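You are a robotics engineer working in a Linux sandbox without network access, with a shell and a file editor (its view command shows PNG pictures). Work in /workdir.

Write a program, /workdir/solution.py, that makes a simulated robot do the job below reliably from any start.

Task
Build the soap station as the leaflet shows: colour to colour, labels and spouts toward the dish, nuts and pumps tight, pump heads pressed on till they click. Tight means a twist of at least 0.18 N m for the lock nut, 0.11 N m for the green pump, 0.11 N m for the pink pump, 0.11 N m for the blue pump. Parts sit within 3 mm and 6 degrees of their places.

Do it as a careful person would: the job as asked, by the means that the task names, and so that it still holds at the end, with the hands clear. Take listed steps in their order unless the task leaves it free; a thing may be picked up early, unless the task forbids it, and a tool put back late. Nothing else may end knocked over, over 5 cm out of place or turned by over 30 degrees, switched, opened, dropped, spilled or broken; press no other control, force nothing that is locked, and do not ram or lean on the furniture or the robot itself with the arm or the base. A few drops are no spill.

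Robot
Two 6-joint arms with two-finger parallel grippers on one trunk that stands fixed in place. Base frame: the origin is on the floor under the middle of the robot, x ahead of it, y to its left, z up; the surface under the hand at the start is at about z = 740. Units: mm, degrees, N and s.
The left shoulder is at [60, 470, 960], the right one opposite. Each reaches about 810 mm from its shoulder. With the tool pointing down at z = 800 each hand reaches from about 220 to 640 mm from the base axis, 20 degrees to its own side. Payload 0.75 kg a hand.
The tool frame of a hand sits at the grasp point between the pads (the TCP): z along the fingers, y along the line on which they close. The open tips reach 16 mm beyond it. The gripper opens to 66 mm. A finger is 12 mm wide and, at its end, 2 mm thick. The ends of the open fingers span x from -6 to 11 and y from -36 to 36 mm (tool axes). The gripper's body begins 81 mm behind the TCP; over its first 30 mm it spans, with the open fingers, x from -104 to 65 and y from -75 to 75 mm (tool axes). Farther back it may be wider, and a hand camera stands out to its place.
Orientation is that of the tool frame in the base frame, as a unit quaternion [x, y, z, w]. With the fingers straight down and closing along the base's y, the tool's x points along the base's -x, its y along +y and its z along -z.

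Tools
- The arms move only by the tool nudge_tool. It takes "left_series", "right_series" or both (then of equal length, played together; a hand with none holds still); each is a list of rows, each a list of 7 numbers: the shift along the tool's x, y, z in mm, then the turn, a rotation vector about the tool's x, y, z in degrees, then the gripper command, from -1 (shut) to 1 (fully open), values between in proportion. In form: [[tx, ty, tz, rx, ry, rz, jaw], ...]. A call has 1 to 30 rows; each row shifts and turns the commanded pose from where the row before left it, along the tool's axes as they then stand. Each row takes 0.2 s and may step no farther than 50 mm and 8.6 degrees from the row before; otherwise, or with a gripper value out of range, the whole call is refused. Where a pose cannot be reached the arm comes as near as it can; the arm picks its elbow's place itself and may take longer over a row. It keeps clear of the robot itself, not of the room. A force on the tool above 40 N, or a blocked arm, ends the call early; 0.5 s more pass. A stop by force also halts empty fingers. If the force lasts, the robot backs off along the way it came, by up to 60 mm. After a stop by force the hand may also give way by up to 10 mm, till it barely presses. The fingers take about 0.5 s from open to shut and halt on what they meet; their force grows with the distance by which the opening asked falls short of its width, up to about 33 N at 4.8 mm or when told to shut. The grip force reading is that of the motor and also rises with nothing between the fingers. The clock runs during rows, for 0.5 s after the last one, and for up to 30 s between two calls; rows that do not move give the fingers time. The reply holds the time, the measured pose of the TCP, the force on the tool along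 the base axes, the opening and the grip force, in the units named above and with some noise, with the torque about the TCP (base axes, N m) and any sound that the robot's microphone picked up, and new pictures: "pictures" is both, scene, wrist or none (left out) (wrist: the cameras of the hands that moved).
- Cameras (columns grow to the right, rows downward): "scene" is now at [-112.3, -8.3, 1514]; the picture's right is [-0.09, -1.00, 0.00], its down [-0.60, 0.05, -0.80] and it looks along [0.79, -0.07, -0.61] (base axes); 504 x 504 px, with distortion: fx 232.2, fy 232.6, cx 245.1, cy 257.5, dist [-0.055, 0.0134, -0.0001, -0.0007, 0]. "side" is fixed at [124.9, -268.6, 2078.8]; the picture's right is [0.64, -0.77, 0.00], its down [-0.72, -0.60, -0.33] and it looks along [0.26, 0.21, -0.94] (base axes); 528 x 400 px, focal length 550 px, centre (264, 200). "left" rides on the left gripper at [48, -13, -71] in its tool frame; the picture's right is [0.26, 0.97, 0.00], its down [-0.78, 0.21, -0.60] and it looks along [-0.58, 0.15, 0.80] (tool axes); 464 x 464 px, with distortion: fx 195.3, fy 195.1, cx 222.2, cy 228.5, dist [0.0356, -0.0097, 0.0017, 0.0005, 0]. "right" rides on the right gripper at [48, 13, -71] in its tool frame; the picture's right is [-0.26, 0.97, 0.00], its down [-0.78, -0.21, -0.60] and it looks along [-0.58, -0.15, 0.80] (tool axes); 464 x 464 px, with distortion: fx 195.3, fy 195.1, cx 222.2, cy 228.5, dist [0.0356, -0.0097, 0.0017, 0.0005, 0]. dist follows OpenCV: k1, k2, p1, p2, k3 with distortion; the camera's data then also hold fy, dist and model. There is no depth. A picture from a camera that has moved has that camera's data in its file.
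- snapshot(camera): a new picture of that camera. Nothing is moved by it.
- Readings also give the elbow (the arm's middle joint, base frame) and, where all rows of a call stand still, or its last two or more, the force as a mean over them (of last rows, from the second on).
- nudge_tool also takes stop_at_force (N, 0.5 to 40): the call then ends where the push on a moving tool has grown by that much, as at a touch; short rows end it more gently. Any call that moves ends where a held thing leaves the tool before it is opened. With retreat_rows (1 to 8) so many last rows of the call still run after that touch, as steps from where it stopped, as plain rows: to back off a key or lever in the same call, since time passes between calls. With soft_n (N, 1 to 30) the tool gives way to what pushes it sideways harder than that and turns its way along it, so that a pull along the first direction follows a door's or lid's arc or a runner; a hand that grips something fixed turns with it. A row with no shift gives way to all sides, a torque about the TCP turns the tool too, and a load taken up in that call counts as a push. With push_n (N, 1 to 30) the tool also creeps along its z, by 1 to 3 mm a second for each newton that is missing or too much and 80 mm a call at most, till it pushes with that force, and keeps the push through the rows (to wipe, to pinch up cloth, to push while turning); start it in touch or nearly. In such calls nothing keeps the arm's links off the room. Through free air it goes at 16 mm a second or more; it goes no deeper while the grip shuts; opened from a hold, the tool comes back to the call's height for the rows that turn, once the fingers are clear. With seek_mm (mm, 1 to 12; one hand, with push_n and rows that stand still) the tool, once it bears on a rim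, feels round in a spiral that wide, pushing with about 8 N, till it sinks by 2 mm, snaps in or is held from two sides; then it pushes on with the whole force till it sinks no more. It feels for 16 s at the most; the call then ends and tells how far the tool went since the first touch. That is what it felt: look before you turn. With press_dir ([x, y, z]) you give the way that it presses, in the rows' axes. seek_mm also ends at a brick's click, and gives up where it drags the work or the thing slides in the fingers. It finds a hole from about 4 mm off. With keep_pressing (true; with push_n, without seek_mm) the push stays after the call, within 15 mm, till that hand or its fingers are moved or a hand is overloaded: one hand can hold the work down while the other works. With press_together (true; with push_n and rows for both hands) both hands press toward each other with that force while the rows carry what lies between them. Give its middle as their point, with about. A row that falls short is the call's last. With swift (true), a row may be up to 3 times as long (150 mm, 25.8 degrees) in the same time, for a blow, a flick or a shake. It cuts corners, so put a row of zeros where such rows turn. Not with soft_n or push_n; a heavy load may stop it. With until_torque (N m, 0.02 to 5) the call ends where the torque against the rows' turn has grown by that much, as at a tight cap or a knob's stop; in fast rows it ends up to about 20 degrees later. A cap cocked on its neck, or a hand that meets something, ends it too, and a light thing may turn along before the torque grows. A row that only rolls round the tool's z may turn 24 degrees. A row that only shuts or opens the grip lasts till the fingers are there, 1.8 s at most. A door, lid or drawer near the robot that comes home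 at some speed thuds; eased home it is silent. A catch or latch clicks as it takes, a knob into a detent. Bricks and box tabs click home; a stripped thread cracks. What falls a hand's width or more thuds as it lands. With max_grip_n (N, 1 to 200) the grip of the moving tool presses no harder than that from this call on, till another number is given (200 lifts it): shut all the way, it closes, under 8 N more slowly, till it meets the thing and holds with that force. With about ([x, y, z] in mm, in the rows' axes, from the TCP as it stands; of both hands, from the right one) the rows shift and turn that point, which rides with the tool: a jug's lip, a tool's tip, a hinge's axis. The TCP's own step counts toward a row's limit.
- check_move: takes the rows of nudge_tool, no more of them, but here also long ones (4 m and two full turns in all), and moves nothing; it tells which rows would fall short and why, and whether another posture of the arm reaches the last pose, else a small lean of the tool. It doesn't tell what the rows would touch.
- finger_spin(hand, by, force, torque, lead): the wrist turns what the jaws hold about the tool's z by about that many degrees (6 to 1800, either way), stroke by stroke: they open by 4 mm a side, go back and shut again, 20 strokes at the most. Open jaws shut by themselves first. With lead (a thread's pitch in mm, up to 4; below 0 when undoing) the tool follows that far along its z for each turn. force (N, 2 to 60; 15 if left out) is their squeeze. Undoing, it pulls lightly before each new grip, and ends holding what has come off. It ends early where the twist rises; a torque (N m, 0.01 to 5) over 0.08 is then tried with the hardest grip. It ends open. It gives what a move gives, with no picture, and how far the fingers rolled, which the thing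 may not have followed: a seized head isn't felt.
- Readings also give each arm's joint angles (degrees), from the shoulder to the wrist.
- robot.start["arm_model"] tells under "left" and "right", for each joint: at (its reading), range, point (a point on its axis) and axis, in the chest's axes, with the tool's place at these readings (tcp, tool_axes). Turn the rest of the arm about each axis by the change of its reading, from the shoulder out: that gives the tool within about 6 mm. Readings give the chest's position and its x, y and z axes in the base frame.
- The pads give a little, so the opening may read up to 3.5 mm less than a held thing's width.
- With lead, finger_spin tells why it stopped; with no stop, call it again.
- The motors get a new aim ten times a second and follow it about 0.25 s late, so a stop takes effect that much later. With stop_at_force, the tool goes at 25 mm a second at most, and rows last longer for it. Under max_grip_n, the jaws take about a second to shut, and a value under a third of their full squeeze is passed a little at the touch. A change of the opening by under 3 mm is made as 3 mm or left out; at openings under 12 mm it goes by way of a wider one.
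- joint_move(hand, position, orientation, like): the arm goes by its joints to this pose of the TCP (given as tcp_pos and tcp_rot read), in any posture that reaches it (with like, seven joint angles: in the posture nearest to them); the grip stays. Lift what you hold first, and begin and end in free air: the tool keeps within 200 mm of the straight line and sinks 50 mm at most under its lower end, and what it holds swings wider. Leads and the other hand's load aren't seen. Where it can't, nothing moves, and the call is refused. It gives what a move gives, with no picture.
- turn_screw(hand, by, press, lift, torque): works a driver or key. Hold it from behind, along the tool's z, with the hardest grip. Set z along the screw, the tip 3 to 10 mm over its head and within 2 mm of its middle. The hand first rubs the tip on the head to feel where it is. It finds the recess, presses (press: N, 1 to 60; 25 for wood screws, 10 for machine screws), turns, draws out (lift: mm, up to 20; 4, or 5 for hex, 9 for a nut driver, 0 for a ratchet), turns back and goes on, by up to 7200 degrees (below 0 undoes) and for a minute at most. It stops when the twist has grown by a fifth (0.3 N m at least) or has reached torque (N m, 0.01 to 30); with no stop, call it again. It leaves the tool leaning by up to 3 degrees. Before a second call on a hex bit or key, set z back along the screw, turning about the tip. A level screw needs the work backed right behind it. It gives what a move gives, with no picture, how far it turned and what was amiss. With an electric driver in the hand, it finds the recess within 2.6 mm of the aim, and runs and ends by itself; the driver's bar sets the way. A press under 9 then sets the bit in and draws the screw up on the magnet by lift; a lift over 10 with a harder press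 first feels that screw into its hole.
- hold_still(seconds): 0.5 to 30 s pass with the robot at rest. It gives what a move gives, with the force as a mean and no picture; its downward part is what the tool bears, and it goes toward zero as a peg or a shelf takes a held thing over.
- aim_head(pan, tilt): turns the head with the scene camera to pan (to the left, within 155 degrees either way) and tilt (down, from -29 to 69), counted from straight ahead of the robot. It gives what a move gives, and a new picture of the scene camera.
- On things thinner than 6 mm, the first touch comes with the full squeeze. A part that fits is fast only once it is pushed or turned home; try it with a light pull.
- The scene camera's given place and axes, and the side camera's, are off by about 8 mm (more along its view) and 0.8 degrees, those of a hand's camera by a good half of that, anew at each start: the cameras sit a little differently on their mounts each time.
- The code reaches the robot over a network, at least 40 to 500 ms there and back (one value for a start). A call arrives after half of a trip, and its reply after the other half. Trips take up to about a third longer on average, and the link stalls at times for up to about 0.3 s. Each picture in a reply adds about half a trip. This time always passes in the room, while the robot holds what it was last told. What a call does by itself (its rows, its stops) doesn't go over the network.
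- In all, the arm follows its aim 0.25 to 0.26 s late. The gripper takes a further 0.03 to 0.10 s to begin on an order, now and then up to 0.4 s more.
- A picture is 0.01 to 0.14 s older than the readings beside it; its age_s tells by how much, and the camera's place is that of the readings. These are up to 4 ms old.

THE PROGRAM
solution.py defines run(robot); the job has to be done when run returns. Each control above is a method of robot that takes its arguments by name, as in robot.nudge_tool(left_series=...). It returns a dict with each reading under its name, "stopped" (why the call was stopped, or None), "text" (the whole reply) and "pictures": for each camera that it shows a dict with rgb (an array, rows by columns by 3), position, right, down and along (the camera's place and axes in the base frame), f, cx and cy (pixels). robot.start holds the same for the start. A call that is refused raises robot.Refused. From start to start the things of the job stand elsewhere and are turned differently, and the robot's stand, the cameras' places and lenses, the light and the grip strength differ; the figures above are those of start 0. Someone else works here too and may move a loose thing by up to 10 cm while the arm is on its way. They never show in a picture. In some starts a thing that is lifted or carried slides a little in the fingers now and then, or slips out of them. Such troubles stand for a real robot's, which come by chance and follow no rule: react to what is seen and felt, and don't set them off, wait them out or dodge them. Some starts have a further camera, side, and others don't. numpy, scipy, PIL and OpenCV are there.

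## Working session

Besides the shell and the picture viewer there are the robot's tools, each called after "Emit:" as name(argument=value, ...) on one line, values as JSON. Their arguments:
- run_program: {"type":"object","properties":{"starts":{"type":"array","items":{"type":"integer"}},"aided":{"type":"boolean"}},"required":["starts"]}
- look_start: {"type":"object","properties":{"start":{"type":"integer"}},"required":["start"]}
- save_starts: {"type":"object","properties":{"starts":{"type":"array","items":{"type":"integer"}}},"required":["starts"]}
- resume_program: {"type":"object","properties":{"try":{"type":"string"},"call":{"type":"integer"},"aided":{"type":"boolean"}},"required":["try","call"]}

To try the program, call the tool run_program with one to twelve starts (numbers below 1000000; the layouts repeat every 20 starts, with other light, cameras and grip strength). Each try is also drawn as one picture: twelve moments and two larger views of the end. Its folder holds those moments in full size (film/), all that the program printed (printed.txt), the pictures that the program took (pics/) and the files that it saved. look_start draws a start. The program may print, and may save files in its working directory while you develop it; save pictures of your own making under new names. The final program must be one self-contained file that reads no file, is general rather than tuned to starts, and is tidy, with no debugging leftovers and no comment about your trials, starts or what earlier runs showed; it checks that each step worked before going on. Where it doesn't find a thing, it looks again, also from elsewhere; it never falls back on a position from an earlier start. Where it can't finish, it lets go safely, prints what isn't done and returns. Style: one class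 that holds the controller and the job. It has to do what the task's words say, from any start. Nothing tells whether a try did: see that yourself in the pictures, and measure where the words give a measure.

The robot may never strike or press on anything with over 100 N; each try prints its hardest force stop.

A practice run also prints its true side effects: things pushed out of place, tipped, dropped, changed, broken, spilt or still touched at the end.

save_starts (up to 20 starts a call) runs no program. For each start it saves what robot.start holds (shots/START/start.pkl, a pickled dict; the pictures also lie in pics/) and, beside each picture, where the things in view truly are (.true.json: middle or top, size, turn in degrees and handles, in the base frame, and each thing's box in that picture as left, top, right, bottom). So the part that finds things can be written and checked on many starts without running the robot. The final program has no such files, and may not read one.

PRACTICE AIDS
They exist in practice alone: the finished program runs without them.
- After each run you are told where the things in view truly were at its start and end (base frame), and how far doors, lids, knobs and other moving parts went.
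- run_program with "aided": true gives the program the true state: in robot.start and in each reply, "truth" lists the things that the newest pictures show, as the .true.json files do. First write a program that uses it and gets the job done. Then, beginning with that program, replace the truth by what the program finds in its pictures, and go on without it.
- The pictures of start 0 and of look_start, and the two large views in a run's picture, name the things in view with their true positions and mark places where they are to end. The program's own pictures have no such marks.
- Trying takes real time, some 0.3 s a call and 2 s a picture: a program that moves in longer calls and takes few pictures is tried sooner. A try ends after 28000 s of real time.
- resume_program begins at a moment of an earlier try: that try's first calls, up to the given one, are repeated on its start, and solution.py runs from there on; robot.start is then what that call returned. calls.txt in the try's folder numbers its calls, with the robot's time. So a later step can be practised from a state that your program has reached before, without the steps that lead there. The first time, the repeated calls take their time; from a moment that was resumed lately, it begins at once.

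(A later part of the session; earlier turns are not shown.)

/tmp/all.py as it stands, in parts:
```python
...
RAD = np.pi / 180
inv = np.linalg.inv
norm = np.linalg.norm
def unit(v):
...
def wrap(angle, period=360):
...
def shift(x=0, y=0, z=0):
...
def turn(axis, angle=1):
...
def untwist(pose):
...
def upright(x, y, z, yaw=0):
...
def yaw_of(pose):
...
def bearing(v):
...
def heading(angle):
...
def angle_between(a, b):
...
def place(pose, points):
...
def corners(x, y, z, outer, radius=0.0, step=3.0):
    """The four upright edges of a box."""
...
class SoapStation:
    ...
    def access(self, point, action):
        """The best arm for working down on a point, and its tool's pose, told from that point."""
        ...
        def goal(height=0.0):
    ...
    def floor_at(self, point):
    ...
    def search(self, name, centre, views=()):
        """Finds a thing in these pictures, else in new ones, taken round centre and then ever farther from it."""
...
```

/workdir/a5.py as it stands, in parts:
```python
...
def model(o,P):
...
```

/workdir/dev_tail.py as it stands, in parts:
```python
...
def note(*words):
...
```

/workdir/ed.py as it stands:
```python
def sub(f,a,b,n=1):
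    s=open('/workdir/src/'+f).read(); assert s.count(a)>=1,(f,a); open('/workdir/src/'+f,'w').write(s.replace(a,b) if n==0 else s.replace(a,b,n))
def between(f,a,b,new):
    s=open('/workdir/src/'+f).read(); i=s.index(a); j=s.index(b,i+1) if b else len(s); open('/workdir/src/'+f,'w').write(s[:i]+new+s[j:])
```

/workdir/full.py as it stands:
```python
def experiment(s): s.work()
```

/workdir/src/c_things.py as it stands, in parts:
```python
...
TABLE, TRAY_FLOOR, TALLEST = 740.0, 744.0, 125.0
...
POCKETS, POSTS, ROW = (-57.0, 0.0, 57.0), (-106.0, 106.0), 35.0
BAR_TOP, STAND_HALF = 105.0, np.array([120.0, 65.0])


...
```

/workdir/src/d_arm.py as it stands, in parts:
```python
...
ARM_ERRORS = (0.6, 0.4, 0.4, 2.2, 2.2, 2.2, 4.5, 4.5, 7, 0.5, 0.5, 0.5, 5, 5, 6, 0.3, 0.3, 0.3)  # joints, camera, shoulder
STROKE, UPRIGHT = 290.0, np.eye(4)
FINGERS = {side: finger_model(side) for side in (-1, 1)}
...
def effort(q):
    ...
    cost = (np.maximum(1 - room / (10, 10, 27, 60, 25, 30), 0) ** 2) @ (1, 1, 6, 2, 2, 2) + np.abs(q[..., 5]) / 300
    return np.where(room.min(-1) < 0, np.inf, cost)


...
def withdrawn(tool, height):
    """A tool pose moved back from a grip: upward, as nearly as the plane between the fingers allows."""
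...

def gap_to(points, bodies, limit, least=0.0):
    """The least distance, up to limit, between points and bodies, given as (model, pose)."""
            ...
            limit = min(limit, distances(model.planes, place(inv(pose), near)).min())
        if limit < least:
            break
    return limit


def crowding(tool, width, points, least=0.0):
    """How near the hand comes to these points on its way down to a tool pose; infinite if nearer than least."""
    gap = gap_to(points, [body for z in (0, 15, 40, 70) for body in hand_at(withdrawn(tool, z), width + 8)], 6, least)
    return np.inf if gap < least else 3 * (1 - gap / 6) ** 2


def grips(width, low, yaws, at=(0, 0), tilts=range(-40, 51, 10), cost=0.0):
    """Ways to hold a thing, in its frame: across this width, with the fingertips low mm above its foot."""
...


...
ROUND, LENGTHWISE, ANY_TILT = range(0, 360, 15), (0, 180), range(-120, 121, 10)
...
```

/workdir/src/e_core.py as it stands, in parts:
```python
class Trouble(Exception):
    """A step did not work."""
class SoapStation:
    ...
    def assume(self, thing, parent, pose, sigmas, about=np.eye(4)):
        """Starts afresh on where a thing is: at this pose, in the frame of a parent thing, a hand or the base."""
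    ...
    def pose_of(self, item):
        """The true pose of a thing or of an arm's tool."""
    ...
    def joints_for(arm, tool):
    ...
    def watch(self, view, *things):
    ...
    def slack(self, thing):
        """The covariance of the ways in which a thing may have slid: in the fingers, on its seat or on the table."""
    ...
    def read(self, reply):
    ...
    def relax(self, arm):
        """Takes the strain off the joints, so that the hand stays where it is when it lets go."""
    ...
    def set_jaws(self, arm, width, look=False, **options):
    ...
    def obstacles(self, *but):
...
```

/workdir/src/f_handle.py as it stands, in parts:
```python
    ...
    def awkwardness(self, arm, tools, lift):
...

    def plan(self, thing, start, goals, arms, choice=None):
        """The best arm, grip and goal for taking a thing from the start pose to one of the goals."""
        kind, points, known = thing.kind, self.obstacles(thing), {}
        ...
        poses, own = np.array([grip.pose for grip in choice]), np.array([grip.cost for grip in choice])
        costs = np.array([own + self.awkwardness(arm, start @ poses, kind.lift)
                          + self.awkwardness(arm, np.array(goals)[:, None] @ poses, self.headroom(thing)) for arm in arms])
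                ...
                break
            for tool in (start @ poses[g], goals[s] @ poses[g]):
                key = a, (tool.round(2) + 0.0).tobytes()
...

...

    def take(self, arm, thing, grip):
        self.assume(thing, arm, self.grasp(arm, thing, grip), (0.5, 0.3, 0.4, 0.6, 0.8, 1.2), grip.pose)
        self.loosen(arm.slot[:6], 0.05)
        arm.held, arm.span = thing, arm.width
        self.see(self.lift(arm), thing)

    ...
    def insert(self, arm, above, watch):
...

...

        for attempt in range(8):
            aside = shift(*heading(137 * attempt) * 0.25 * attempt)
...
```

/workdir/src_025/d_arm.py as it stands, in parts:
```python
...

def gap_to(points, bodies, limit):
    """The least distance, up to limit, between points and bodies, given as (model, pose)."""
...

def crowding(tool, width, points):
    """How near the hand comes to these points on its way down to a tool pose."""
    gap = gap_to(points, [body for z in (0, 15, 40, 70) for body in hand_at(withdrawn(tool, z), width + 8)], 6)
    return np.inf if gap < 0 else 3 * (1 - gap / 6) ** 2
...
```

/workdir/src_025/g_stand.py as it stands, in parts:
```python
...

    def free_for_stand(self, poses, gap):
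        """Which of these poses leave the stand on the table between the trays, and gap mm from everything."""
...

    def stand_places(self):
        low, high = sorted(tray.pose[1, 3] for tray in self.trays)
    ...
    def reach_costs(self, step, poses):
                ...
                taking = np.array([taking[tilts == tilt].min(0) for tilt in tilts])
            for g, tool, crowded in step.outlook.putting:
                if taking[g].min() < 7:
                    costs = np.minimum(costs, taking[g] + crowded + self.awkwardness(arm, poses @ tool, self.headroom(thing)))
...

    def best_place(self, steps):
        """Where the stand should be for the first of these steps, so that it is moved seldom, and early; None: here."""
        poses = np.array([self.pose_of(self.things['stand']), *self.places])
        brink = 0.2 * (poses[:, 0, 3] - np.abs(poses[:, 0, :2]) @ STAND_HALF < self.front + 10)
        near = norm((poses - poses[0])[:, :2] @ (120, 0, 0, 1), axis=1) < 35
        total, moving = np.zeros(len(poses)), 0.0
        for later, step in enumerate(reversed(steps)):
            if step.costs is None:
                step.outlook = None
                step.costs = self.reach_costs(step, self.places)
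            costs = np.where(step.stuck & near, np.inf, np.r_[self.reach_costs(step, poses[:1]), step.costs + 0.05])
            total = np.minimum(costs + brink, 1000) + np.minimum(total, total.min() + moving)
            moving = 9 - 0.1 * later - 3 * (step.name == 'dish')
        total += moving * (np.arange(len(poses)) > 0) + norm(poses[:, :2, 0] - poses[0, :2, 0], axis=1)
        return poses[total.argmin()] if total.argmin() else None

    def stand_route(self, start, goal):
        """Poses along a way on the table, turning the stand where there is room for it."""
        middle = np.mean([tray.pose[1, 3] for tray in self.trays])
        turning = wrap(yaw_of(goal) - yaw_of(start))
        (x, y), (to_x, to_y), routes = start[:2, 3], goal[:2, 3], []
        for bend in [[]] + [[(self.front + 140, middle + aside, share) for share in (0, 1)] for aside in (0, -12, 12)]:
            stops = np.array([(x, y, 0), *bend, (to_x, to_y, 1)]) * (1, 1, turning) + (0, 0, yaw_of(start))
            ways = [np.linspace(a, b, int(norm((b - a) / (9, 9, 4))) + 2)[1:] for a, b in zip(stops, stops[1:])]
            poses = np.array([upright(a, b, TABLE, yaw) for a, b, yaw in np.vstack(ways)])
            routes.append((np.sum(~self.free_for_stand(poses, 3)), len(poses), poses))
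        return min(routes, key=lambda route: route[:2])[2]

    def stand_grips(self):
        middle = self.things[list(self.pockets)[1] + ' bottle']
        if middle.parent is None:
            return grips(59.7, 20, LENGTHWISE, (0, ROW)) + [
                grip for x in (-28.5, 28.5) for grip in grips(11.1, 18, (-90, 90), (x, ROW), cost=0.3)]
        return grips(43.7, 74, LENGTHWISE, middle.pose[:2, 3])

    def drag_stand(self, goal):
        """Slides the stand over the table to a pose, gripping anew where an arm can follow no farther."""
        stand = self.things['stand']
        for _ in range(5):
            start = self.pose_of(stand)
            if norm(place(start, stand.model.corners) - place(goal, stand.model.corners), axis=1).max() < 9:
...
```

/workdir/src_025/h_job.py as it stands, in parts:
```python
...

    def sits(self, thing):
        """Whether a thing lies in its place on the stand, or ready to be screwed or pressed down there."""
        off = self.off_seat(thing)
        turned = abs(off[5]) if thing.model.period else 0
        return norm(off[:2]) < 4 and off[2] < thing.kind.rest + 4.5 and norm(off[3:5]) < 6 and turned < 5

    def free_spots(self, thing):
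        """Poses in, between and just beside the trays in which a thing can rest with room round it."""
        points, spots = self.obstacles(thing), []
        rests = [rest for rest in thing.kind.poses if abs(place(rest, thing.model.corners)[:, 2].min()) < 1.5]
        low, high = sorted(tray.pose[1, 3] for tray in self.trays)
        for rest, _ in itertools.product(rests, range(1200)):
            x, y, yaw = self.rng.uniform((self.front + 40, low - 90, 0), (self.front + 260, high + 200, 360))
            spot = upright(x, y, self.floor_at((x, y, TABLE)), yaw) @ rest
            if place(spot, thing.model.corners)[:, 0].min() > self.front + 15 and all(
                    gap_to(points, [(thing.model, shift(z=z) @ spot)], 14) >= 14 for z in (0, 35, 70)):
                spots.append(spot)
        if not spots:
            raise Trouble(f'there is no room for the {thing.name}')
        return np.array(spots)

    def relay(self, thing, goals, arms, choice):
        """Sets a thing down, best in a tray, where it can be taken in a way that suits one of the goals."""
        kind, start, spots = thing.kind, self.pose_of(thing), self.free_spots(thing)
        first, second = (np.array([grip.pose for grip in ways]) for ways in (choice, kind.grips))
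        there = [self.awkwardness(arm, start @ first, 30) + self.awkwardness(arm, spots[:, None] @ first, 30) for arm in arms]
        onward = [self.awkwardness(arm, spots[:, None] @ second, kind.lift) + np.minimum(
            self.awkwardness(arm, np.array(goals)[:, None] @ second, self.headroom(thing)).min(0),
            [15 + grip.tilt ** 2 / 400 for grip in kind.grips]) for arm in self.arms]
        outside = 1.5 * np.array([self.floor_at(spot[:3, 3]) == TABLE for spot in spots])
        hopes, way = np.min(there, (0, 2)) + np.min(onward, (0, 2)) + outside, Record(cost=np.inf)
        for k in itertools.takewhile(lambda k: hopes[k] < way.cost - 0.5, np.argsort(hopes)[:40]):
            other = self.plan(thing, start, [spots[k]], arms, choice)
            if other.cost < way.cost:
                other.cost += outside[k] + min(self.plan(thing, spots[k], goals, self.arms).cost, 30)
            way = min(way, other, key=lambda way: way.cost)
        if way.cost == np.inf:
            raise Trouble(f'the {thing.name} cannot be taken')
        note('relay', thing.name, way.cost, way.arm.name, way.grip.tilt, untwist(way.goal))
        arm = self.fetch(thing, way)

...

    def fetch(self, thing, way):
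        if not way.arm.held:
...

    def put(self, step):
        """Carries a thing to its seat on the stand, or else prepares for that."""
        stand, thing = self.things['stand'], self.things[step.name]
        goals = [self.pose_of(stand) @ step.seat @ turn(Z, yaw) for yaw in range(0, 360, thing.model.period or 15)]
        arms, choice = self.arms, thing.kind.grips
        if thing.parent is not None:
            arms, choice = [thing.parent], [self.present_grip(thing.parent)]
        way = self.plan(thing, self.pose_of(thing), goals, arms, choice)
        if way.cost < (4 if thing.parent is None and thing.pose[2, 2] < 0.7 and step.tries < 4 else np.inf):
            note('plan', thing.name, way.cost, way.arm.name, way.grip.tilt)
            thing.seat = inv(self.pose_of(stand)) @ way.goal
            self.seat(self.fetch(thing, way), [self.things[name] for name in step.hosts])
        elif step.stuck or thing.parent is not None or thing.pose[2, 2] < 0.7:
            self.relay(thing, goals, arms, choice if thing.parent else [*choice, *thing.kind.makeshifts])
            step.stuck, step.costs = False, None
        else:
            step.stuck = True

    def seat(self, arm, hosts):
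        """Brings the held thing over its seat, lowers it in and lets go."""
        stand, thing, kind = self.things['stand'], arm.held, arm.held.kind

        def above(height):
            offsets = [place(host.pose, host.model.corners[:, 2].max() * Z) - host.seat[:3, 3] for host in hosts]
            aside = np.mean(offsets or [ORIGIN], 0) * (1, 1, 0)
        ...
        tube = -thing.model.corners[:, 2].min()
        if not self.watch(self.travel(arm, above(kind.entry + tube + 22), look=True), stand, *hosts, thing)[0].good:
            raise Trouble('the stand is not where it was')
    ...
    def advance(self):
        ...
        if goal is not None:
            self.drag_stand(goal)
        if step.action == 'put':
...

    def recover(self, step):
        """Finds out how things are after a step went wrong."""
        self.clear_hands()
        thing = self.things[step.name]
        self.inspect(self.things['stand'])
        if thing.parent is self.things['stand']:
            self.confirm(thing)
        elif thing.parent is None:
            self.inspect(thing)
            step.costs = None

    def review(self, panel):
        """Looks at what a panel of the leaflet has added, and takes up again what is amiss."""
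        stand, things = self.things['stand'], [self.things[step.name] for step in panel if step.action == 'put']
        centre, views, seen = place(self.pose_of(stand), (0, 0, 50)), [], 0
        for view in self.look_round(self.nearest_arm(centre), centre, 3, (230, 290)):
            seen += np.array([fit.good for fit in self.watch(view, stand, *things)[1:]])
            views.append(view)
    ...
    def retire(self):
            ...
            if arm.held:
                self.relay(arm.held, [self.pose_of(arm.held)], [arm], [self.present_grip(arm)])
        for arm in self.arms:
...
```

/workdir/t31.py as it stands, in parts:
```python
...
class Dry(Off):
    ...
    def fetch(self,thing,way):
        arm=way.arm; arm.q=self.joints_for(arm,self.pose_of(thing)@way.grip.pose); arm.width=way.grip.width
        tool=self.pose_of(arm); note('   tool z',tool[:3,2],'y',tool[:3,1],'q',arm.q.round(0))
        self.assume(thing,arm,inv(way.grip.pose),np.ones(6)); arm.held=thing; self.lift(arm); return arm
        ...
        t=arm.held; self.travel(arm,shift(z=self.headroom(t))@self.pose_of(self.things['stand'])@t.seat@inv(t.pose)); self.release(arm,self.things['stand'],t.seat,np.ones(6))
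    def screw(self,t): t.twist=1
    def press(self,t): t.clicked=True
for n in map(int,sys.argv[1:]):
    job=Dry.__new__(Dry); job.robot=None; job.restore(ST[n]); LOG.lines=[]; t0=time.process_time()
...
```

```bash
cd /workdir && python - <<'E'
from ed import *
sub('d_arm.py','def gap_to(points, bodies, limit, least=0.0):','def gap_to(points, bodies, limit):')
sub('d_arm.py','        if limit < least:\n            break','        if limit < -5:\n            break')
sub('d_arm.py',"width + 8)], 6, least)","width + 8)], 6)")
sub('d_arm.py',"STROKE, UPRIGHT = 290.0, np.eye(4)","STROKE, UPRIGHT, DETOUR = 290.0, np.eye(4), 8.0")
sub('c_things.py',"BAR_TOP, STAND_HALF = 105.0, np.array([120.0, 65.0])","BAR_TOP, STAND_HALF = 105.0, np.array([120.0, 65.0])\nSTAND_FEET = np.array([(x, y, 0.0) for x in (-105, 105) for y in (-50, 50)])")
# ---- stand
between('g_stand.py','    def free_for_stand(','    def stand_places(','''    def free_for_stand(self, poses, gap, overhang=1.0):
        """Which of these poses leave the stand on the table between the trays, and gap mm from everything."""
        stand = self.things['stand']
        points = np.unique((self.obstacles(stand, *self.on_stand())[:, :2] / 4).round(), axis=0) * 4
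        free = []
        for pose in poses:
            near = points[(np.abs(points - pose[:2, 3]) < 150).all(1)]
            outside = np.abs((near - pose[:2, 3]) @ pose[:2, :2]) - STAND_HALF
            free.append((outside.max(1) > gap).all() and pose[0, 3] - np.abs(pose[0, :2]) @ STAND_HALF > self.front - overhang)
        return np.array(free)

''')
sub('g_stand.py',"""            for g, tool, crowded in step.outlook.putting:
                if taking[g].min() < 7:""","""            if thing.model.size < 70:
                taking = np.minimum(taking, DETOUR)
            for g, tool, crowded in step.outlook.putting:
                if taking[g].min() <= DETOUR:""")
between('g_stand.py','    def best_place(',None,'''    def best_place(self, steps):
        """Where the stand should be for the first of these steps; None: here.

        It is to be moved seldom and early, and to be turned little once the bottles are in.
        """
        poses = np.array([self.pose_of(self.things['stand']), *self.places])
        extra = 0.2 * (poses[:, 0, 3] - np.abs(poses[:, 0, :2]) @ STAND_HALF < self.front + 10)
        extra[1:] += np.where(self.free_for_stand(self.places, 6), 0.05, np.inf)
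        near = norm((poses - poses[0])[:, :2] @ (120, 0, 0, 1), axis=1) < 35
        yaws = bearing(poses[:, :2, 0].T)
        turns, total, moves = np.abs(wrap(yaws[:, None] - yaws)), np.zeros(len(poses)), np.zeros((len(poses), 1))
        light = [step for panel in self.panels[:2] for step in panel] + self.panels[2][:1]
        for later, step in enumerate(reversed(steps)):
            if step.costs is None:
                step.outlook = None
                step.costs = self.reach_costs(step, self.places)
            costs = np.where(step.stuck & near, np.inf, np.r_[self.reach_costs(step, poses[:1]), step.costs])
            total = np.minimum(costs, 1000) + extra + (moves + total).min(1)
            moves = (6 + turns / 100 if any(step is other for other in light) else 10 + turns / 8) - 0.05 * later
            np.fill_diagonal(moves, 0)
        best = (moves[0] + total).argmin()
        return poses[best] if best else None

    def stand_routes(self, start, goal, overhang):
        """The clearest ways for the stand, each as an array of poses, that turn it where there is room for it."""
        middle, turning = np.mean([tray.pose[1, 3] for tray in self.trays]), wrap(yaw_of(goal) - yaw_of(start))
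        bends = [[(self.front + depth, middle + aside, share) for share in (0, 1)] for depth in (80, 110, 140) for aside in (0, -15, 15)]
        routes = []
        for bend, angle in itertools.product([[], *bends], [turning, turning - 360 * np.sign(turning)][:1 + (abs(turning) > 140)]):
            stops = np.array([(*start[:2, 3], 0), *bend, (*goal[:2, 3], 1)]) * (1, 1, angle) + (0, 0, yaw_of(start))
            ways = [np.linspace(a, b, int(norm((b - a) / (9, 9, 4))) + 2)[1:] for a, b in zip(stops, stops[1:])]
            routes.append(np.array([upright(x, y, TABLE, yaw) for x, y, yaw in np.vstack(ways)]))
        blocked = [np.sum(~self.free_for_stand(route, 4, overhang)) for route in routes]
        return [route for route, count in zip(routes, blocked) if count == min(blocked)]

    def plan_shift(self, goal, laden):
        """The best arm, grip and way for moving the stand toward a pose, as far as the arm can follow."""
        stand, options = self.things['stand'], []
        start, points, others = self.pose_of(stand), self.obstacles(), self.obstacles(stand, *self.on_stand())
        if laden:
            choice = grips(43.7, 74, LENGTHWISE, self.things[list(self.pockets)[1] + ' bottle'].pose[:2, 3])
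        else:
            choice = grips(59.7, 20, LENGTHWISE, (0, ROW))
            choice += [grip for x in (-28.5, 28.5) for grip in grips(11.1, 18, (-90, 90), (x, ROW), cost=2)]
        routes = self.stand_routes(start, goal, 18 if laden else 60)
        for arm, grip in itertools.product(self.arms, choice):
            first = self.awkwardness(arm, np.array([start @ grip.pose]), 10)[0]
            if first < 6:
                first += self.hindrance(arm, start @ grip.pose, grip.width, points)
            for route in routes if first < 9 else ():
                costs = np.maximum.accumulate(self.awkwardness(arm, route @ grip.pose, 10))
                count = np.sum(costs < 6)
                if count:
                    cost = grip.cost + max(first, costs[count - 1]) + 0.05 * count + 0.5 * (len(route) - count) + 6 * (count < len(route))
                    options.append(Record(cost=cost, arm=arm, grip=grip, route=route[:count], whole=count == len(route)))
        for way in sorted(options, key=lambda way: way.cost):
            postures = self.joints_for(way.arm, way.route[::-4] @ way.grip.pose)
            if all(self.clearance(way.arm, q, others, way.grip.width + 8, limit=4) >= 4 for q in postures):
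                return way
        raise Trouble('the stand cannot be moved')

    def carry_stand(self, arm, hold, route):
        """Carries the light stand just clear of the table."""
        def height():
            return (self.pose_of(arm) @ inv(hold))[2, 3] - TABLE

        self.lower(arm, -14, 4)
        note('lifted', height())
        if height() < 5:
            self.lower(arm, height() - 8, 4)
        self.follow(arm, [self.joints_for(arm, shift(z=8) @ pose @ hold) for pose in route])
        note('carried', height(), untwist(inv(route[-1]) @ self.pose_of(arm) @ inv(hold)), arm.width)
        self.slide(arm, route[-1] @ hold, 3, push=-3 * Z)

    def drag_stand(self, arm, hold, route):
        """Slides the laden stand over the table, pulling against the friction of its feet."""
        def haul(poses, grip):
            loads = []
            for before, after in zip([self.pose_of(arm) @ inv(hold), *poses], poses):
                feet = place(after, STAND_FEET)
                forces = grip / 4 * unit((feet - place(before, STAND_FEET)) * (1, 1, 0))
                loads += [(forces.sum(0) + Z, np.cross(feet - (after @ hold)[:3, 3], forces).sum(0) * Z)] * 2
            self.follow(arm, self.joints_for(arm, np.repeat(poses, 2, 0) @ hold), loads=loads)
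            note('hauled', grip, untwist(inv(route[-1]) @ self.pose_of(arm) @ inv(hold)), arm.width)

        haul(route, 4.0)
        for grip in (4.5, 5.5, 6.5):
            if apart(self.pose_of(arm) @ inv(hold), route[-1]) > 7:
                haul(route[-1:], grip)
        self.relax(arm)

    def shift_stand(self, goal):
        """Moves the stand to a pose, gripping anew where an arm can follow no farther."""
        stand = self.things['stand']
        laden = any(thing.name.endswith('bottle') for thing in self.on_stand())
        for _ in range(5):
            way = self.plan_shift(goal, laden)
            arm = way.arm
            note('drag', arm.name, way.grip.tilt, way.grip.width, len(way.route), way.whole, untwist(self.pose_of(stand)), untwist(goal))
            self.make_room(arm)
            hold = inv(self.grasp(arm, stand, way.grip))
            (self.drag_stand if laden else self.carry_stand)(arm, hold, way.route)
            end = self.pose_of(arm) @ inv(hold)
            self.assume(stand, None, upright(*end[:2, 3], TABLE, yaw_of(end)), (4, 4, 0.3, 0.1, 0.1, 3))
            self.set_jaws(arm, arm.width + 12)
            self.see(self.slide(arm, withdrawn(self.pose_of(arm), 70), 12, look=True), stand)
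            self.inspect(stand)
            note('dragged', untwist(self.pose_of(stand)))
            if apart(self.pose_of(stand), goal) < (20 if way.whole else 9):
                return
''')
sub('d_arm.py','def grips(width','''def apart(first, second):
    """How far the stand's feet lie apart at two of its poses."""
    return norm((place(first, STAND_FEET) - place(second, STAND_FEET))[:, :2], axis=1).max()


def grips(width''')
sub('h_job.py',"self.drag_stand(goal)","self.shift_stand(goal)")
# ---- plan for held things
sub('f_handle.py','''    def plan(self, thing, start, goals, arms, choice=None):
        """The best arm, grip and goal for taking a thing from the start pose to one of the goals."""''','''    def plan(self, thing, start, goals, arms, choice=None):
        """The best arm, grip and goal for taking a thing from the start pose (None: the hand) to one of the goals."""''')
sub('f_handle.py',"costs = np.array([own + self.awkwardness(arm, start @ poses, kind.lift)","costs = np.array([own + (0 if start is None else self.awkwardness(arm, start @ poses, kind.lift))")
sub('f_handle.py',"for tool in (start @ poses[g], goals[s] @ poses[g]):","for tool in (pose @ poses[g] for pose in (start, goals[s]) if pose is not None):")
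sub('f_handle.py',"""    def take(self, arm, thing, grip):
        self.assume(thing, arm, self.grasp(arm, thing, grip), (0.5, 0.3, 0.4, 0.6, 0.8, 1.2), grip.pose)
""","""    def take(self, arm, thing, grip):
        held, thing.origin = self.grasp(arm, thing, grip), self.pose_of(thing)
        self.assume(thing, arm, held, (0.5, 0.3, 0.4, 0.6, 0.8, 1.2), grip.pose)
""")
between('f_handle.py',"        for attempt in range(8):",None,'''        home = inside + 1 if kind.rest else 2
        for attempt in range(4):
            aside = shift(*heading(137 * attempt) * 0.6 * attempt)
            self.steer(arm, lambda: aside @ above(kind.entry + 4), [*watch, thing], foot, tries=3)
            note('hover', self.off_seat(thing))
            stalls = 0
            while stalls < 3 and height() > inside:
                before = height()
                self.sink(arm, aside @ above(before), foot, 3.5)
                stalls += before - height() < 1.2
                note('sunk', self.off_seat(thing))
            for sought in range(3):
                if height() <= inside + 1:
                    self.lower(arm, height() - kind.rest, 5, 2)
                    note('down', self.off_seat(thing))
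                if height() <= home:
                    return
                before = height()
                if sought < 2:
                    self.seek(arm)
                    note('sought', self.off_seat(thing), self.reply['text'][-200:].replace('\\n', ' ') * 0)
                if before - height() < 1:
                    break
            self.lower(arm, height() - kind.entry - 8)
        raise Trouble(f'the {thing.name} does not go in')
''')
sub('f_handle.py',""", self.reply['text'][-200:].replace('\\n', ' ') * 0)""",")")
# ---- job
between('h_job.py','    def sits(','    def fetch(','''    def sits(self, thing):
        """Whether a thing lies in its place on the stand, or ready to be screwed or pressed down there."""
        off, kind = self.off_seat(thing), thing.kind
        turned = abs(off[5]) if thing.model.period else 0
        rise = off[2] - kind.rest - 1.5 if kind.rest else off[2] + abs(off[4]) * RAD * thing.model.corners[:, 0].max()
        return norm(off[:2]) < (4 if kind.rest else 2.8) and rise < 3.2 and norm(off[3:5]) < 6 and turned < 5

    def free_spots(self, thing):
        """Poses in, between and just beside the trays in which a thing can rest with room round it."""
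        points, spots = self.obstacles(thing), []
        rests = [rest for rest in thing.kind.poses if abs(place(rest, thing.model.corners)[:, 2].min()) < 1.5]
        low, high = sorted(tray.pose[1, 3] for tray in self.trays)
        for rest, _ in itertools.product(rests, range(1500)):
            x, y, yaw = self.rng.uniform((self.front + 40, low - 90, 0), (self.front + 260, high + 200, 360))
            spot = upright(x, y, self.floor_at((x, y, TABLE)), yaw) @ rest
            if place(spot, thing.model.corners)[:, 0].min() > self.front + 15 and all(
                    gap_to(points, [(thing.model, shift(z=z) @ spot)], 14) >= 14 for z in (0, 35, 70)):
                spots.append(spot)
        if thing.parent is not None and thing.kind.lift < 50 and self.floor_at(thing.origin[:3, 3]) == TRAY_FLOOR:
            spots.append(thing.origin)
        if not spots:
            raise Trouble(f'there is no room for the {thing.name}')
        return np.array(spots)

    def plan_relay(self, thing, goals, arms, choice):
        """The best way to set a thing down, best in a tray, where it can be taken in a way that suits one of the goals."""
        kind, start, spots = thing.kind, None if thing.parent else self.pose_of(thing), self.free_spots(thing)
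        first, second = (np.array([grip.pose for grip in ways]) for ways in (choice, kind.grips))
        there = [(0 if start is None else self.awkwardness(arm, start @ first, 30))
                 + self.awkwardness(arm, spots[:, None] @ first, 30) for arm in arms]
        onward = [self.awkwardness(arm, spots[:, None] @ second, kind.lift) + np.minimum(
            self.awkwardness(arm, np.array(goals)[:, None] @ second, self.headroom(thing)).min(0),
            [15 + grip.tilt ** 2 / 400 for grip in kind.grips]) for arm in self.arms]
        outside = 1.5 * np.array([self.floor_at(spot[:3, 3]) == TABLE for spot in spots])
        hopes, way = np.min(there, (0, 2)) + np.minimum(np.min(onward, (0, 2)), 30) + outside, Record(cost=np.inf)
        for k in itertools.takewhile(lambda k: hopes[k] < way.cost - 0.5, np.argsort(hopes)[:40]):
            other = self.plan(thing, start, [spots[k]], arms, choice)
            if other.cost < way.cost:
                other.cost += outside[k] + min(self.plan(thing, spots[k], goals, self.arms).cost, 30)
            way = min(way, other, key=lambda way: way.cost)
        return way

    def relay(self, thing, way):
        """Carries a thing to a free spot and sets it down."""
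        def above(height):
            return shift(z=height) @ way.goal @ inv(thing.pose)

        if way.cost == np.inf:
            raise Trouble(f'the {thing.name} cannot be moved to a better place')
        note('relay', thing.name, way.cost, way.arm.name, way.grip.tilt, untwist(way.goal))
        arm = self.fetch(thing, way)
        self.see(self.travel(arm, above(30), look=True), thing)
        self.slide(arm, above(8), 8)
        self.lower(arm, (self.pose_of(arm) - above(0))[2, 3], 4, 2)
        self.see(self.release(arm, None, way.goal, (3, 3, 3, 3, 3, 3)), thing)
        self.inspect(thing)

''')
between('h_job.py','    def put(self, step):','    def seat(','''    def put(self, step):
        """Carries a thing to its seat on the stand, or else prepares for that."""
        stand, thing = self.things['stand'], self.things[step.name]
        goals = [self.pose_of(stand) @ step.seat @ turn(Z, yaw) for yaw in range(0, 360, thing.model.period or 15)]
        if thing.parent is None:
            arms, choice, lying = self.arms, [*thing.kind.grips, *thing.kind.makeshifts], thing.pose[2, 2] < 0.7
            way, bound = self.plan(thing, self.pose_of(thing), goals, arms), 4 if lying and step.tries < 4 else 2 * DETOUR
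        else:
            arms, choice, lying = [thing.parent], [self.present_grip(thing.parent)], False
            way, bound = self.plan(thing, None, goals, arms, choice), 0 if step.tries % 3 == 0 else np.inf
        if way.cost < bound:
            note('plan', thing.name, way.cost, way.arm.name, way.grip.tilt)
            thing.seat = inv(self.pose_of(stand)) @ way.goal
            self.seat(self.fetch(thing, way), [self.things[name] for name in step.hosts])
            return
        way = self.plan_relay(thing, goals, arms, choice)
        if way.cost < 30 or step.stuck or lying or thing.parent is not None:
            self.relay(thing, way)
            step.stuck, step.costs = False, None
        else:
            note('stuck', thing.name)
            step.stuck = True

''')
sub('h_job.py',"""        if not self.watch(self.travel(arm, above(kind.entry + tube + 22), look=True), stand, *hosts, thing)[0].good:""","""        if self.watch(self.travel(arm, above(kind.entry + tube + 22), look=True), stand, *hosts, thing)[0].lost:""")
between('h_job.py','    def recover(','    def review(','''    def recover(self, step):
        """Finds out how things are after a step went wrong."""
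        self.clear_hands()
        stand, thing = self.things['stand'], self.things[step.name]
        self.inspect(stand)
        if thing.parent is stand:
            self.confirm(thing)
        elif thing.parent is None:
            self.search(thing.name, thing.pose[:3, 3])
            step.costs = None
        else:
            self.make_room(thing.parent)
            self.cov[np.ix_(thing.slot, thing.slot)] += 0.3 * self.slack(thing)
            for view in self.look_round(thing.parent, place(self.pose_of(stand), 22 * Z), 3):
                self.watch(view, stand, thing)

''')
sub('h_job.py',"self.relay(arm.held, [self.pose_of(arm.held)], [arm], [self.present_grip(arm)])","self.relay(arm.held, self.plan_relay(arm.held, [arm.held.origin], [arm], [self.present_grip(arm)]))")
E
sed -i 's/def drag_stand(self,goal): note(.drag to.,untwist(goal)\[\[0,1,5\]\]); self.things\[.stand.\].pose=goal/def shift_stand(self,goal):\n        st=self.things["stand"]; laden=any(t.name.endswith("bottle") for t in self.on_stand()); legs=[]\n        for _ in range(5):\n            w=self.plan_shift(goal,laden); st.pose=w.route[-1]; legs.append("%s%d\/%d:%d"%(w.arm.name[0],w.grip.tilt,w.grip.width,len(w.route)))\n            if w.whole: break\n        note("drag","LADEN"*laden,self.pending()[0].name,untwist(goal)[[0,1,5]].round(),*legs)/' t31.py
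python t30.py; (python t31.py 101 102 103 106 108 > /tmp/d1.txt 2>&1 & python t31.py 110 111 113 116 119 > /tmp/d2.txt 2>&1; wait; cat /tmp/d1.txt /tmp/d2.txt | grep -v lift | sed 's/tool z.*//' | cut -c1-120)
```

```text
101 cpu 37 left 0
   drag  dish [357.  51.  90.] l10/59:32 
   relay blue pump 3.285437950418573 left 70 [513.19 373.46 759.   -50.13  79.51  50.13]    
   plan blue pump 1.9774923364002872 left -40    
102 cpu 30 left 0
   drag  grid [409.  82.  90.] l10/59:29 
   plan grid 4.973358439245786 right 40    
   plan nut 2 5.468608919867496 right 50    
   relay blue pump 2.6153192719979907 left -90 [547.03 381.52 759.   -67.46  70.43  67.46]    
   plan blue pump 2.1332346918077247 left -50    
103 cpu 46 left 0
   drag  dish [550. -36.   0.] l40/11:13 
   drag  green bottle [495.  18.  90.] l30/11:36 
   relay green bottle 2.9475958792946173 left 20 [ 593.62  509.9   740.     -0.     -0.   -115.2 ]    
   plan nut 2 4.600771058609826 right 50    
   drag LADEN pink pump [495.  81.  90.] l20/43:8 
   relay green head 2.8323884515815987 left 0 [607.14 406.94 744.     0.     0.    21.64]    
106 cpu 49 left 0
   drag  dish [450.  63.   0.] l10/59:33 
   plan grid 4.271350101341861 right 30    
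   drag  green bottle [412. 117.  90.] l10/59:35 
   relay nut 2 2.95542229393741 right 20 [495.42 -46.54 744.     0.     0.   -10.83]    
   plan blue pump 2.5898107403270325 left -50    
108 cpu 37 left 0
   drag  dish [543.  16.   0.] l30/11:50 l20/59:2 
   plan grid 4.912748223914721 right 40    
   drag  green bottle [488. 133.  90.] l30/11:42 
   plan bar 9.503352841929905 right -40    
   relay nut 2 6.91510772306614 right 30 [ 469.72 -117.31  744.      0.      0.    115.15]    
   plan nut 2 5.900892477146991 left 50    
110 cpu 25 left 0
   plan nut 1 4.6109380886217455 left 20    
   plan pink head 4.032722229532138 left -10    
111 cpu 54 left 0
   drag  dish [550.  14.   0.] l-30/11:30 l30/11:13 
   plan grid 5.041031619900005 right 40    
   drag  green bottle [495. 122.  90.] l30/11:39 
   plan bar 8.668299333365098 right -40    
   stuck nut 2 
   drag LADEN nut 2 [524. 113.  75.] l0/43:6 
   relay nut 2 10.922906181442158 right 30 [ 478.34 -124.01  744.     -0.     -0.   -110.86]    
   plan nut 2 9.095595668675596 left 50    
   relay green pump 6.241671271659637 left 90 [535.15 571.63 755.   -54.75  77.4   54.75]    
   plan green pump 2.363460279609259 left 50    
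   plan green head 4.445291610297785 left -10    
113 cpu 27 left 0
   drag  dish [365. -14. -90.] r10/59:54 
116 cpu 32 left 0
   drag  dish [361. 126. -90.] l10/59:28 
   plan bar 4.15067197422528 right -40    
   relay blue pump 2.5445367630161573 left -90 [499.06 422.49 759.   -67.46  70.43  67.46]    
   plan blue pump 2.0716501920556523 left 50    
119 cpu 42 left 0
   drag  dish [349.  52.  90.] l20/59:27 
   relay green pump 6.071055576915842 left 60 [488.58 342.62 759.   -33.23  85.48  33.23]    
   plan green pump 1.885329479548181 left 50    
```

```bash
cd /workdir && python - <<'E'
s=open('t31.py').read()
s=s.replace("""tool=self.pose_of(arm); note('   tool z',tool[:3,2],'y',tool[:3,1],'q',arm.q.round(0))""","""note('   tool q',arm.q[2:].round(0),*(self.joints_for(arm,shift(z=z)@way.goal@way.grip.pose)[2:].round(0) for z in (0,self.headroom(thing))))""")
s=s.replace("def screw(self,t): t.twist=1","""def screw(self,t):
        t.twist=1; arm,tool=self.access(place(self.pose_of(self.things['stand']),(*t.seat[:2,3],BAR_TOP)),'screw'); q=self.joints_for(arm,shift(*place(self.pose_of(self.things['stand']),(*t.seat[:2,3],BAR_TOP)))@tool)
        if q[2]<33: note('screw',t.name,q.round(),round(angle_between(tool[:3,2],-Z),1))""")
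open('t31.py','w').write(s)
E
(python t31.py 103 108 > /tmp/d1.txt 2>&1 & python t31.py 111 106 > /tmp/d2.txt 2>&1; wait; cat /tmp/d1.txt /tmp/d2.txt | grep -v lift | sed -E 's/([0-9]\.[0-9])[0-9]+/\1/g; s/  +/ /g' | cut -c1-160)
```

```text
103 cpu 47 left 0
 drag dish [550. -36. 0.] l40/11:13 
 drag green bottle [495. 18. 90.] l30/11:36 
 relay green bottle 2.9 left 20 [ 593.6 509.9 740. -0. -0. -115.2 ] tool q [ 46. 21. 64. -62.] [78. 3. 39. 0.] [76. 3. 45. 0.]
 plan nut 2 4.6 right 50 tool q [ 53. -65. 42. 97.] [ 34. -40. 41. 56.] [ 32. -37. 44. 52.]
 screw green pump [47. 67. 28. 1. 85. -1.] 3.0 
 drag LADEN pink pump [495. 81. 90.] l20/43:8 
 relay green head 2.8 left 0 [607.1 406.9 744. 0. 0. 21.6] tool q [ 81. 3. 49. 120.] [49. 3. 65. 93.] [49. 3. 69. 93.]
108 cpu 38 left 0
 drag dish [543. 16. 0.] l30/11:50 l20/59:2 
 plan grid 4.9 right 40 tool q [ 85. -65. 28. 106.] [ 39. -38. 50. 80.] [ 39. -36. 52. 78.]
 drag green bottle [488. 133. 90.] l30/11:42 
 plan bar 9.5 right -40 tool q [ 93. -80. 21. -65.] [ 26. 36. 55. 130.] [ 21. 34. 61. 135.]
 relay nut 2 6.9 right 30 [ 469.7 -117.3 744. 0. 0. 115.1] tool q [47. -6. 36. 25.] [ 48. 35. 73. -107.] [ 48. 34. 76. -105.]
 plan nut 2 5.9 left 50 tool q [ 38. 49. 24. -64.] [ 74. -49. 80. 129.] [ 73. -49. 83. 126.]
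 screw nut 1 [-48. 65. 31. -2. 78. 2.] 4.5 
111 cpu 60 left 0
 drag dish [550. 14. 0.] l-30/11:30 l30/11:13 
 plan grid 5.0 right 40 tool q [ 80. -63. 31. 100.] [ 37. -42. 50. 76.] [ 37. -40. 53. 73.]
 drag green bottle [495. 122. 90.] l30/11:39 
 plan bar 8.6 right -40 tool q [ 93. -84. 20. -69.] [ 28. 32. 53. 126.] [ 23. 30. 59. 130.]
 stuck nut 2 
 drag LADEN nut 2 [524. 113. 75.] l0/43:6 
 relay nut 2 10.9 right 30 [ 478.3 -124.0 744. -0. -0. -110.8] tool q [ 38. 24. 47. -50.] [ 47. -31. 73. 115.] [ 47. -31. 76. 113.]
 plan nut 2 9.0 left 50 tool q [ 40. 18. 15. -19.] [ 50. -45. 90. 118.] [ 48. -45. 93. 115.]
 screw nut 1 [-48. 67. 26. 1. 81. 0.] 6.0 
 relay green pump 6.2 left 90 [535.1 571.6 755. -54.7 77.4 54.7] tool q [ 47. 1. 68. -40.] [ 68. 1. 57. -55.] [ 63. 1. 71. -55.]
 plan green pump 2.3 left 50 tool q [ 49. -34. 86. -26.] [ 76. 66. 46. -101.] [ 69. 55. 54. -83.]
 plan green head 4.4 left -10 tool q [ 89. -12. 43. -101.] [ 36. 10. 81. 117.] [ 31. 10. 87. 118.]
106 cpu 49 left 0
 drag dish [450. 63. 0.] l10/59:33 
 plan grid 4.2 right 30 tool q [ 88. -46. 35. 88.] [ 34. -30. 62. 70.] [ 34. -29. 65. 68.]
 drag green bottle [412. 117. 90.] l10/59:35 
 relay nut 2 2.9 right 20 [495.4 -46.5 744. 0. 0. -10.8] tool q [39. 2. 51. -8.] [53. -6. 44. 13.] [53. -6. 48. 12.]
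 plan blue pump 2.5 left -50 tool q [ 71. 52. 64. -101.] [101. -60. 58. -54.] [ 95. -52. 67. -71.]
```

```bash
cd /workdir && python - <<'E'
from ed import *
sub('d_arm.py',"""    return np.where(room.min(-1) < 0, np.inf, cost)""","""    return np.where(room.min(-1) < 0, np.inf, cost + np.maximum(30 - q[..., 2], 0) ** 2 / 12)""")
E
(python t31.py 103 108 > /tmp/d1.txt 2>&1 & python t31.py 111 > /tmp/d2.txt 2>&1; wait; cat /tmp/d1.txt /tmp/d2.txt | grep -v lift | sed -E 's/([0-9]\.[0-9])[0-9]+/\1/g; s/  +/ /g' | cut -c1-160); python build.py full.py
```

```text
103 cpu 47 left 0
 drag dish [550. -36. 0.] l40/11:13 
 drag green bottle [495. 18. 90.] l30/11:36 
 relay green bottle 2.9 left 20 [ 593.6 509.9 740. -0. -0. -115.2 ] tool q [ 46. 21. 64. -62.] [78. 3. 39. 0.] [76. 3. 45. 0.]
 plan nut 2 4.6 right 50 tool q [ 53. -65. 42. 97.] [ 34. -40. 41. 56.] [ 32. -37. 44. 52.]
 screw green pump [46. 64. 32. 1. 81. -1.] 4.5 
 drag LADEN pink pump [495. 81. 90.] l20/43:8 
 relay green head 2.8 left 0 [607.1 406.9 744. 0. 0. 21.6] tool q [ 81. 3. 49. 120.] [49. 3. 65. 93.] [49. 3. 69. 93.]
108 cpu 37 left 0
 drag dish [543. 16. 0.] l30/11:50 l20/59:2 
 plan grid 4.9 right 40 tool q [ 85. -65. 28. 106.] [ 39. -38. 50. 80.] [ 39. -36. 52. 78.]
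 drag green bottle [488. 124. 90.] l30/11:42 
 plan bar 8.2 right -40 tool q [ 93. -80. 21. -65.] [ 31. 38. 53. 128.] [ 27. 35. 59. 132.]
 relay nut 2 7.1 right 30 [ 469.7 -117.3 744. 0. 0. 115.1] tool q [47. -6. 36. 25.] [ 48. 35. 73. -107.] [ 48. 34. 76. -105.]
 plan nut 2 6.1 left 50 tool q [ 38. 49. 24. -64.] [ 95. 61. 57. -121.] [ 94. 58. 59. -116.]
 screw nut 1 [-49. 65. 30. -2. 76. 2.] 6.0 
111 cpu 60 left 0
 drag dish [550. 14. 0.] l-30/11:30 l30/11:13 
 plan grid 5.0 right 40 tool q [ 80. -63. 31. 100.] [ 37. -42. 50. 76.] [ 37. -40. 53. 73.]
 drag green bottle [495. 77. 90.] l30/11:37 
 plan bar 4.7 right -40 tool q [ 93. -84. 20. -69.] [ 47. 38. 48. 115.] [ 44. 35. 53. 120.]
 stuck nut 2 
 drag LADEN nut 2 [495. 122. 90.] l10/43:6 
 relay nut 2 11.0 right 30 [ 478.3 -124.0 744. -0. -0. -110.8] tool q [ 38. 24. 47. -50.] [ 47. -31. 73. 115.] [ 47. -31. 76. 113.]
 plan nut 2 9.1 left 50 tool q [ 40. 18. 15. -19.] [ 84. -53. 70. 123.] [ 83. -52. 73. 118.]
 screw nut 1 [-49. 68. 25. 1. 82. 0.] 6.0 
 relay green pump 6.0 left 90 [535.1 571.6 755. -54.7 77.4 54.7] tool q [ 47. 1. 68. -40.] [ 68. 1. 57. -55.] [ 63. 1. 71. -55.]
 plan green pump 2.2 left 50 tool q [ 49. -34. 86. -26.] [ 65. 59. 63. -105.] [ 58. 53. 71. -92.]
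 plan green head 4.4 left -10 tool q [ 89. -12. 43. -101.] [ 36. 11. 84. 100.] [ 30. 11. 90. 101.]
2117 lines
```

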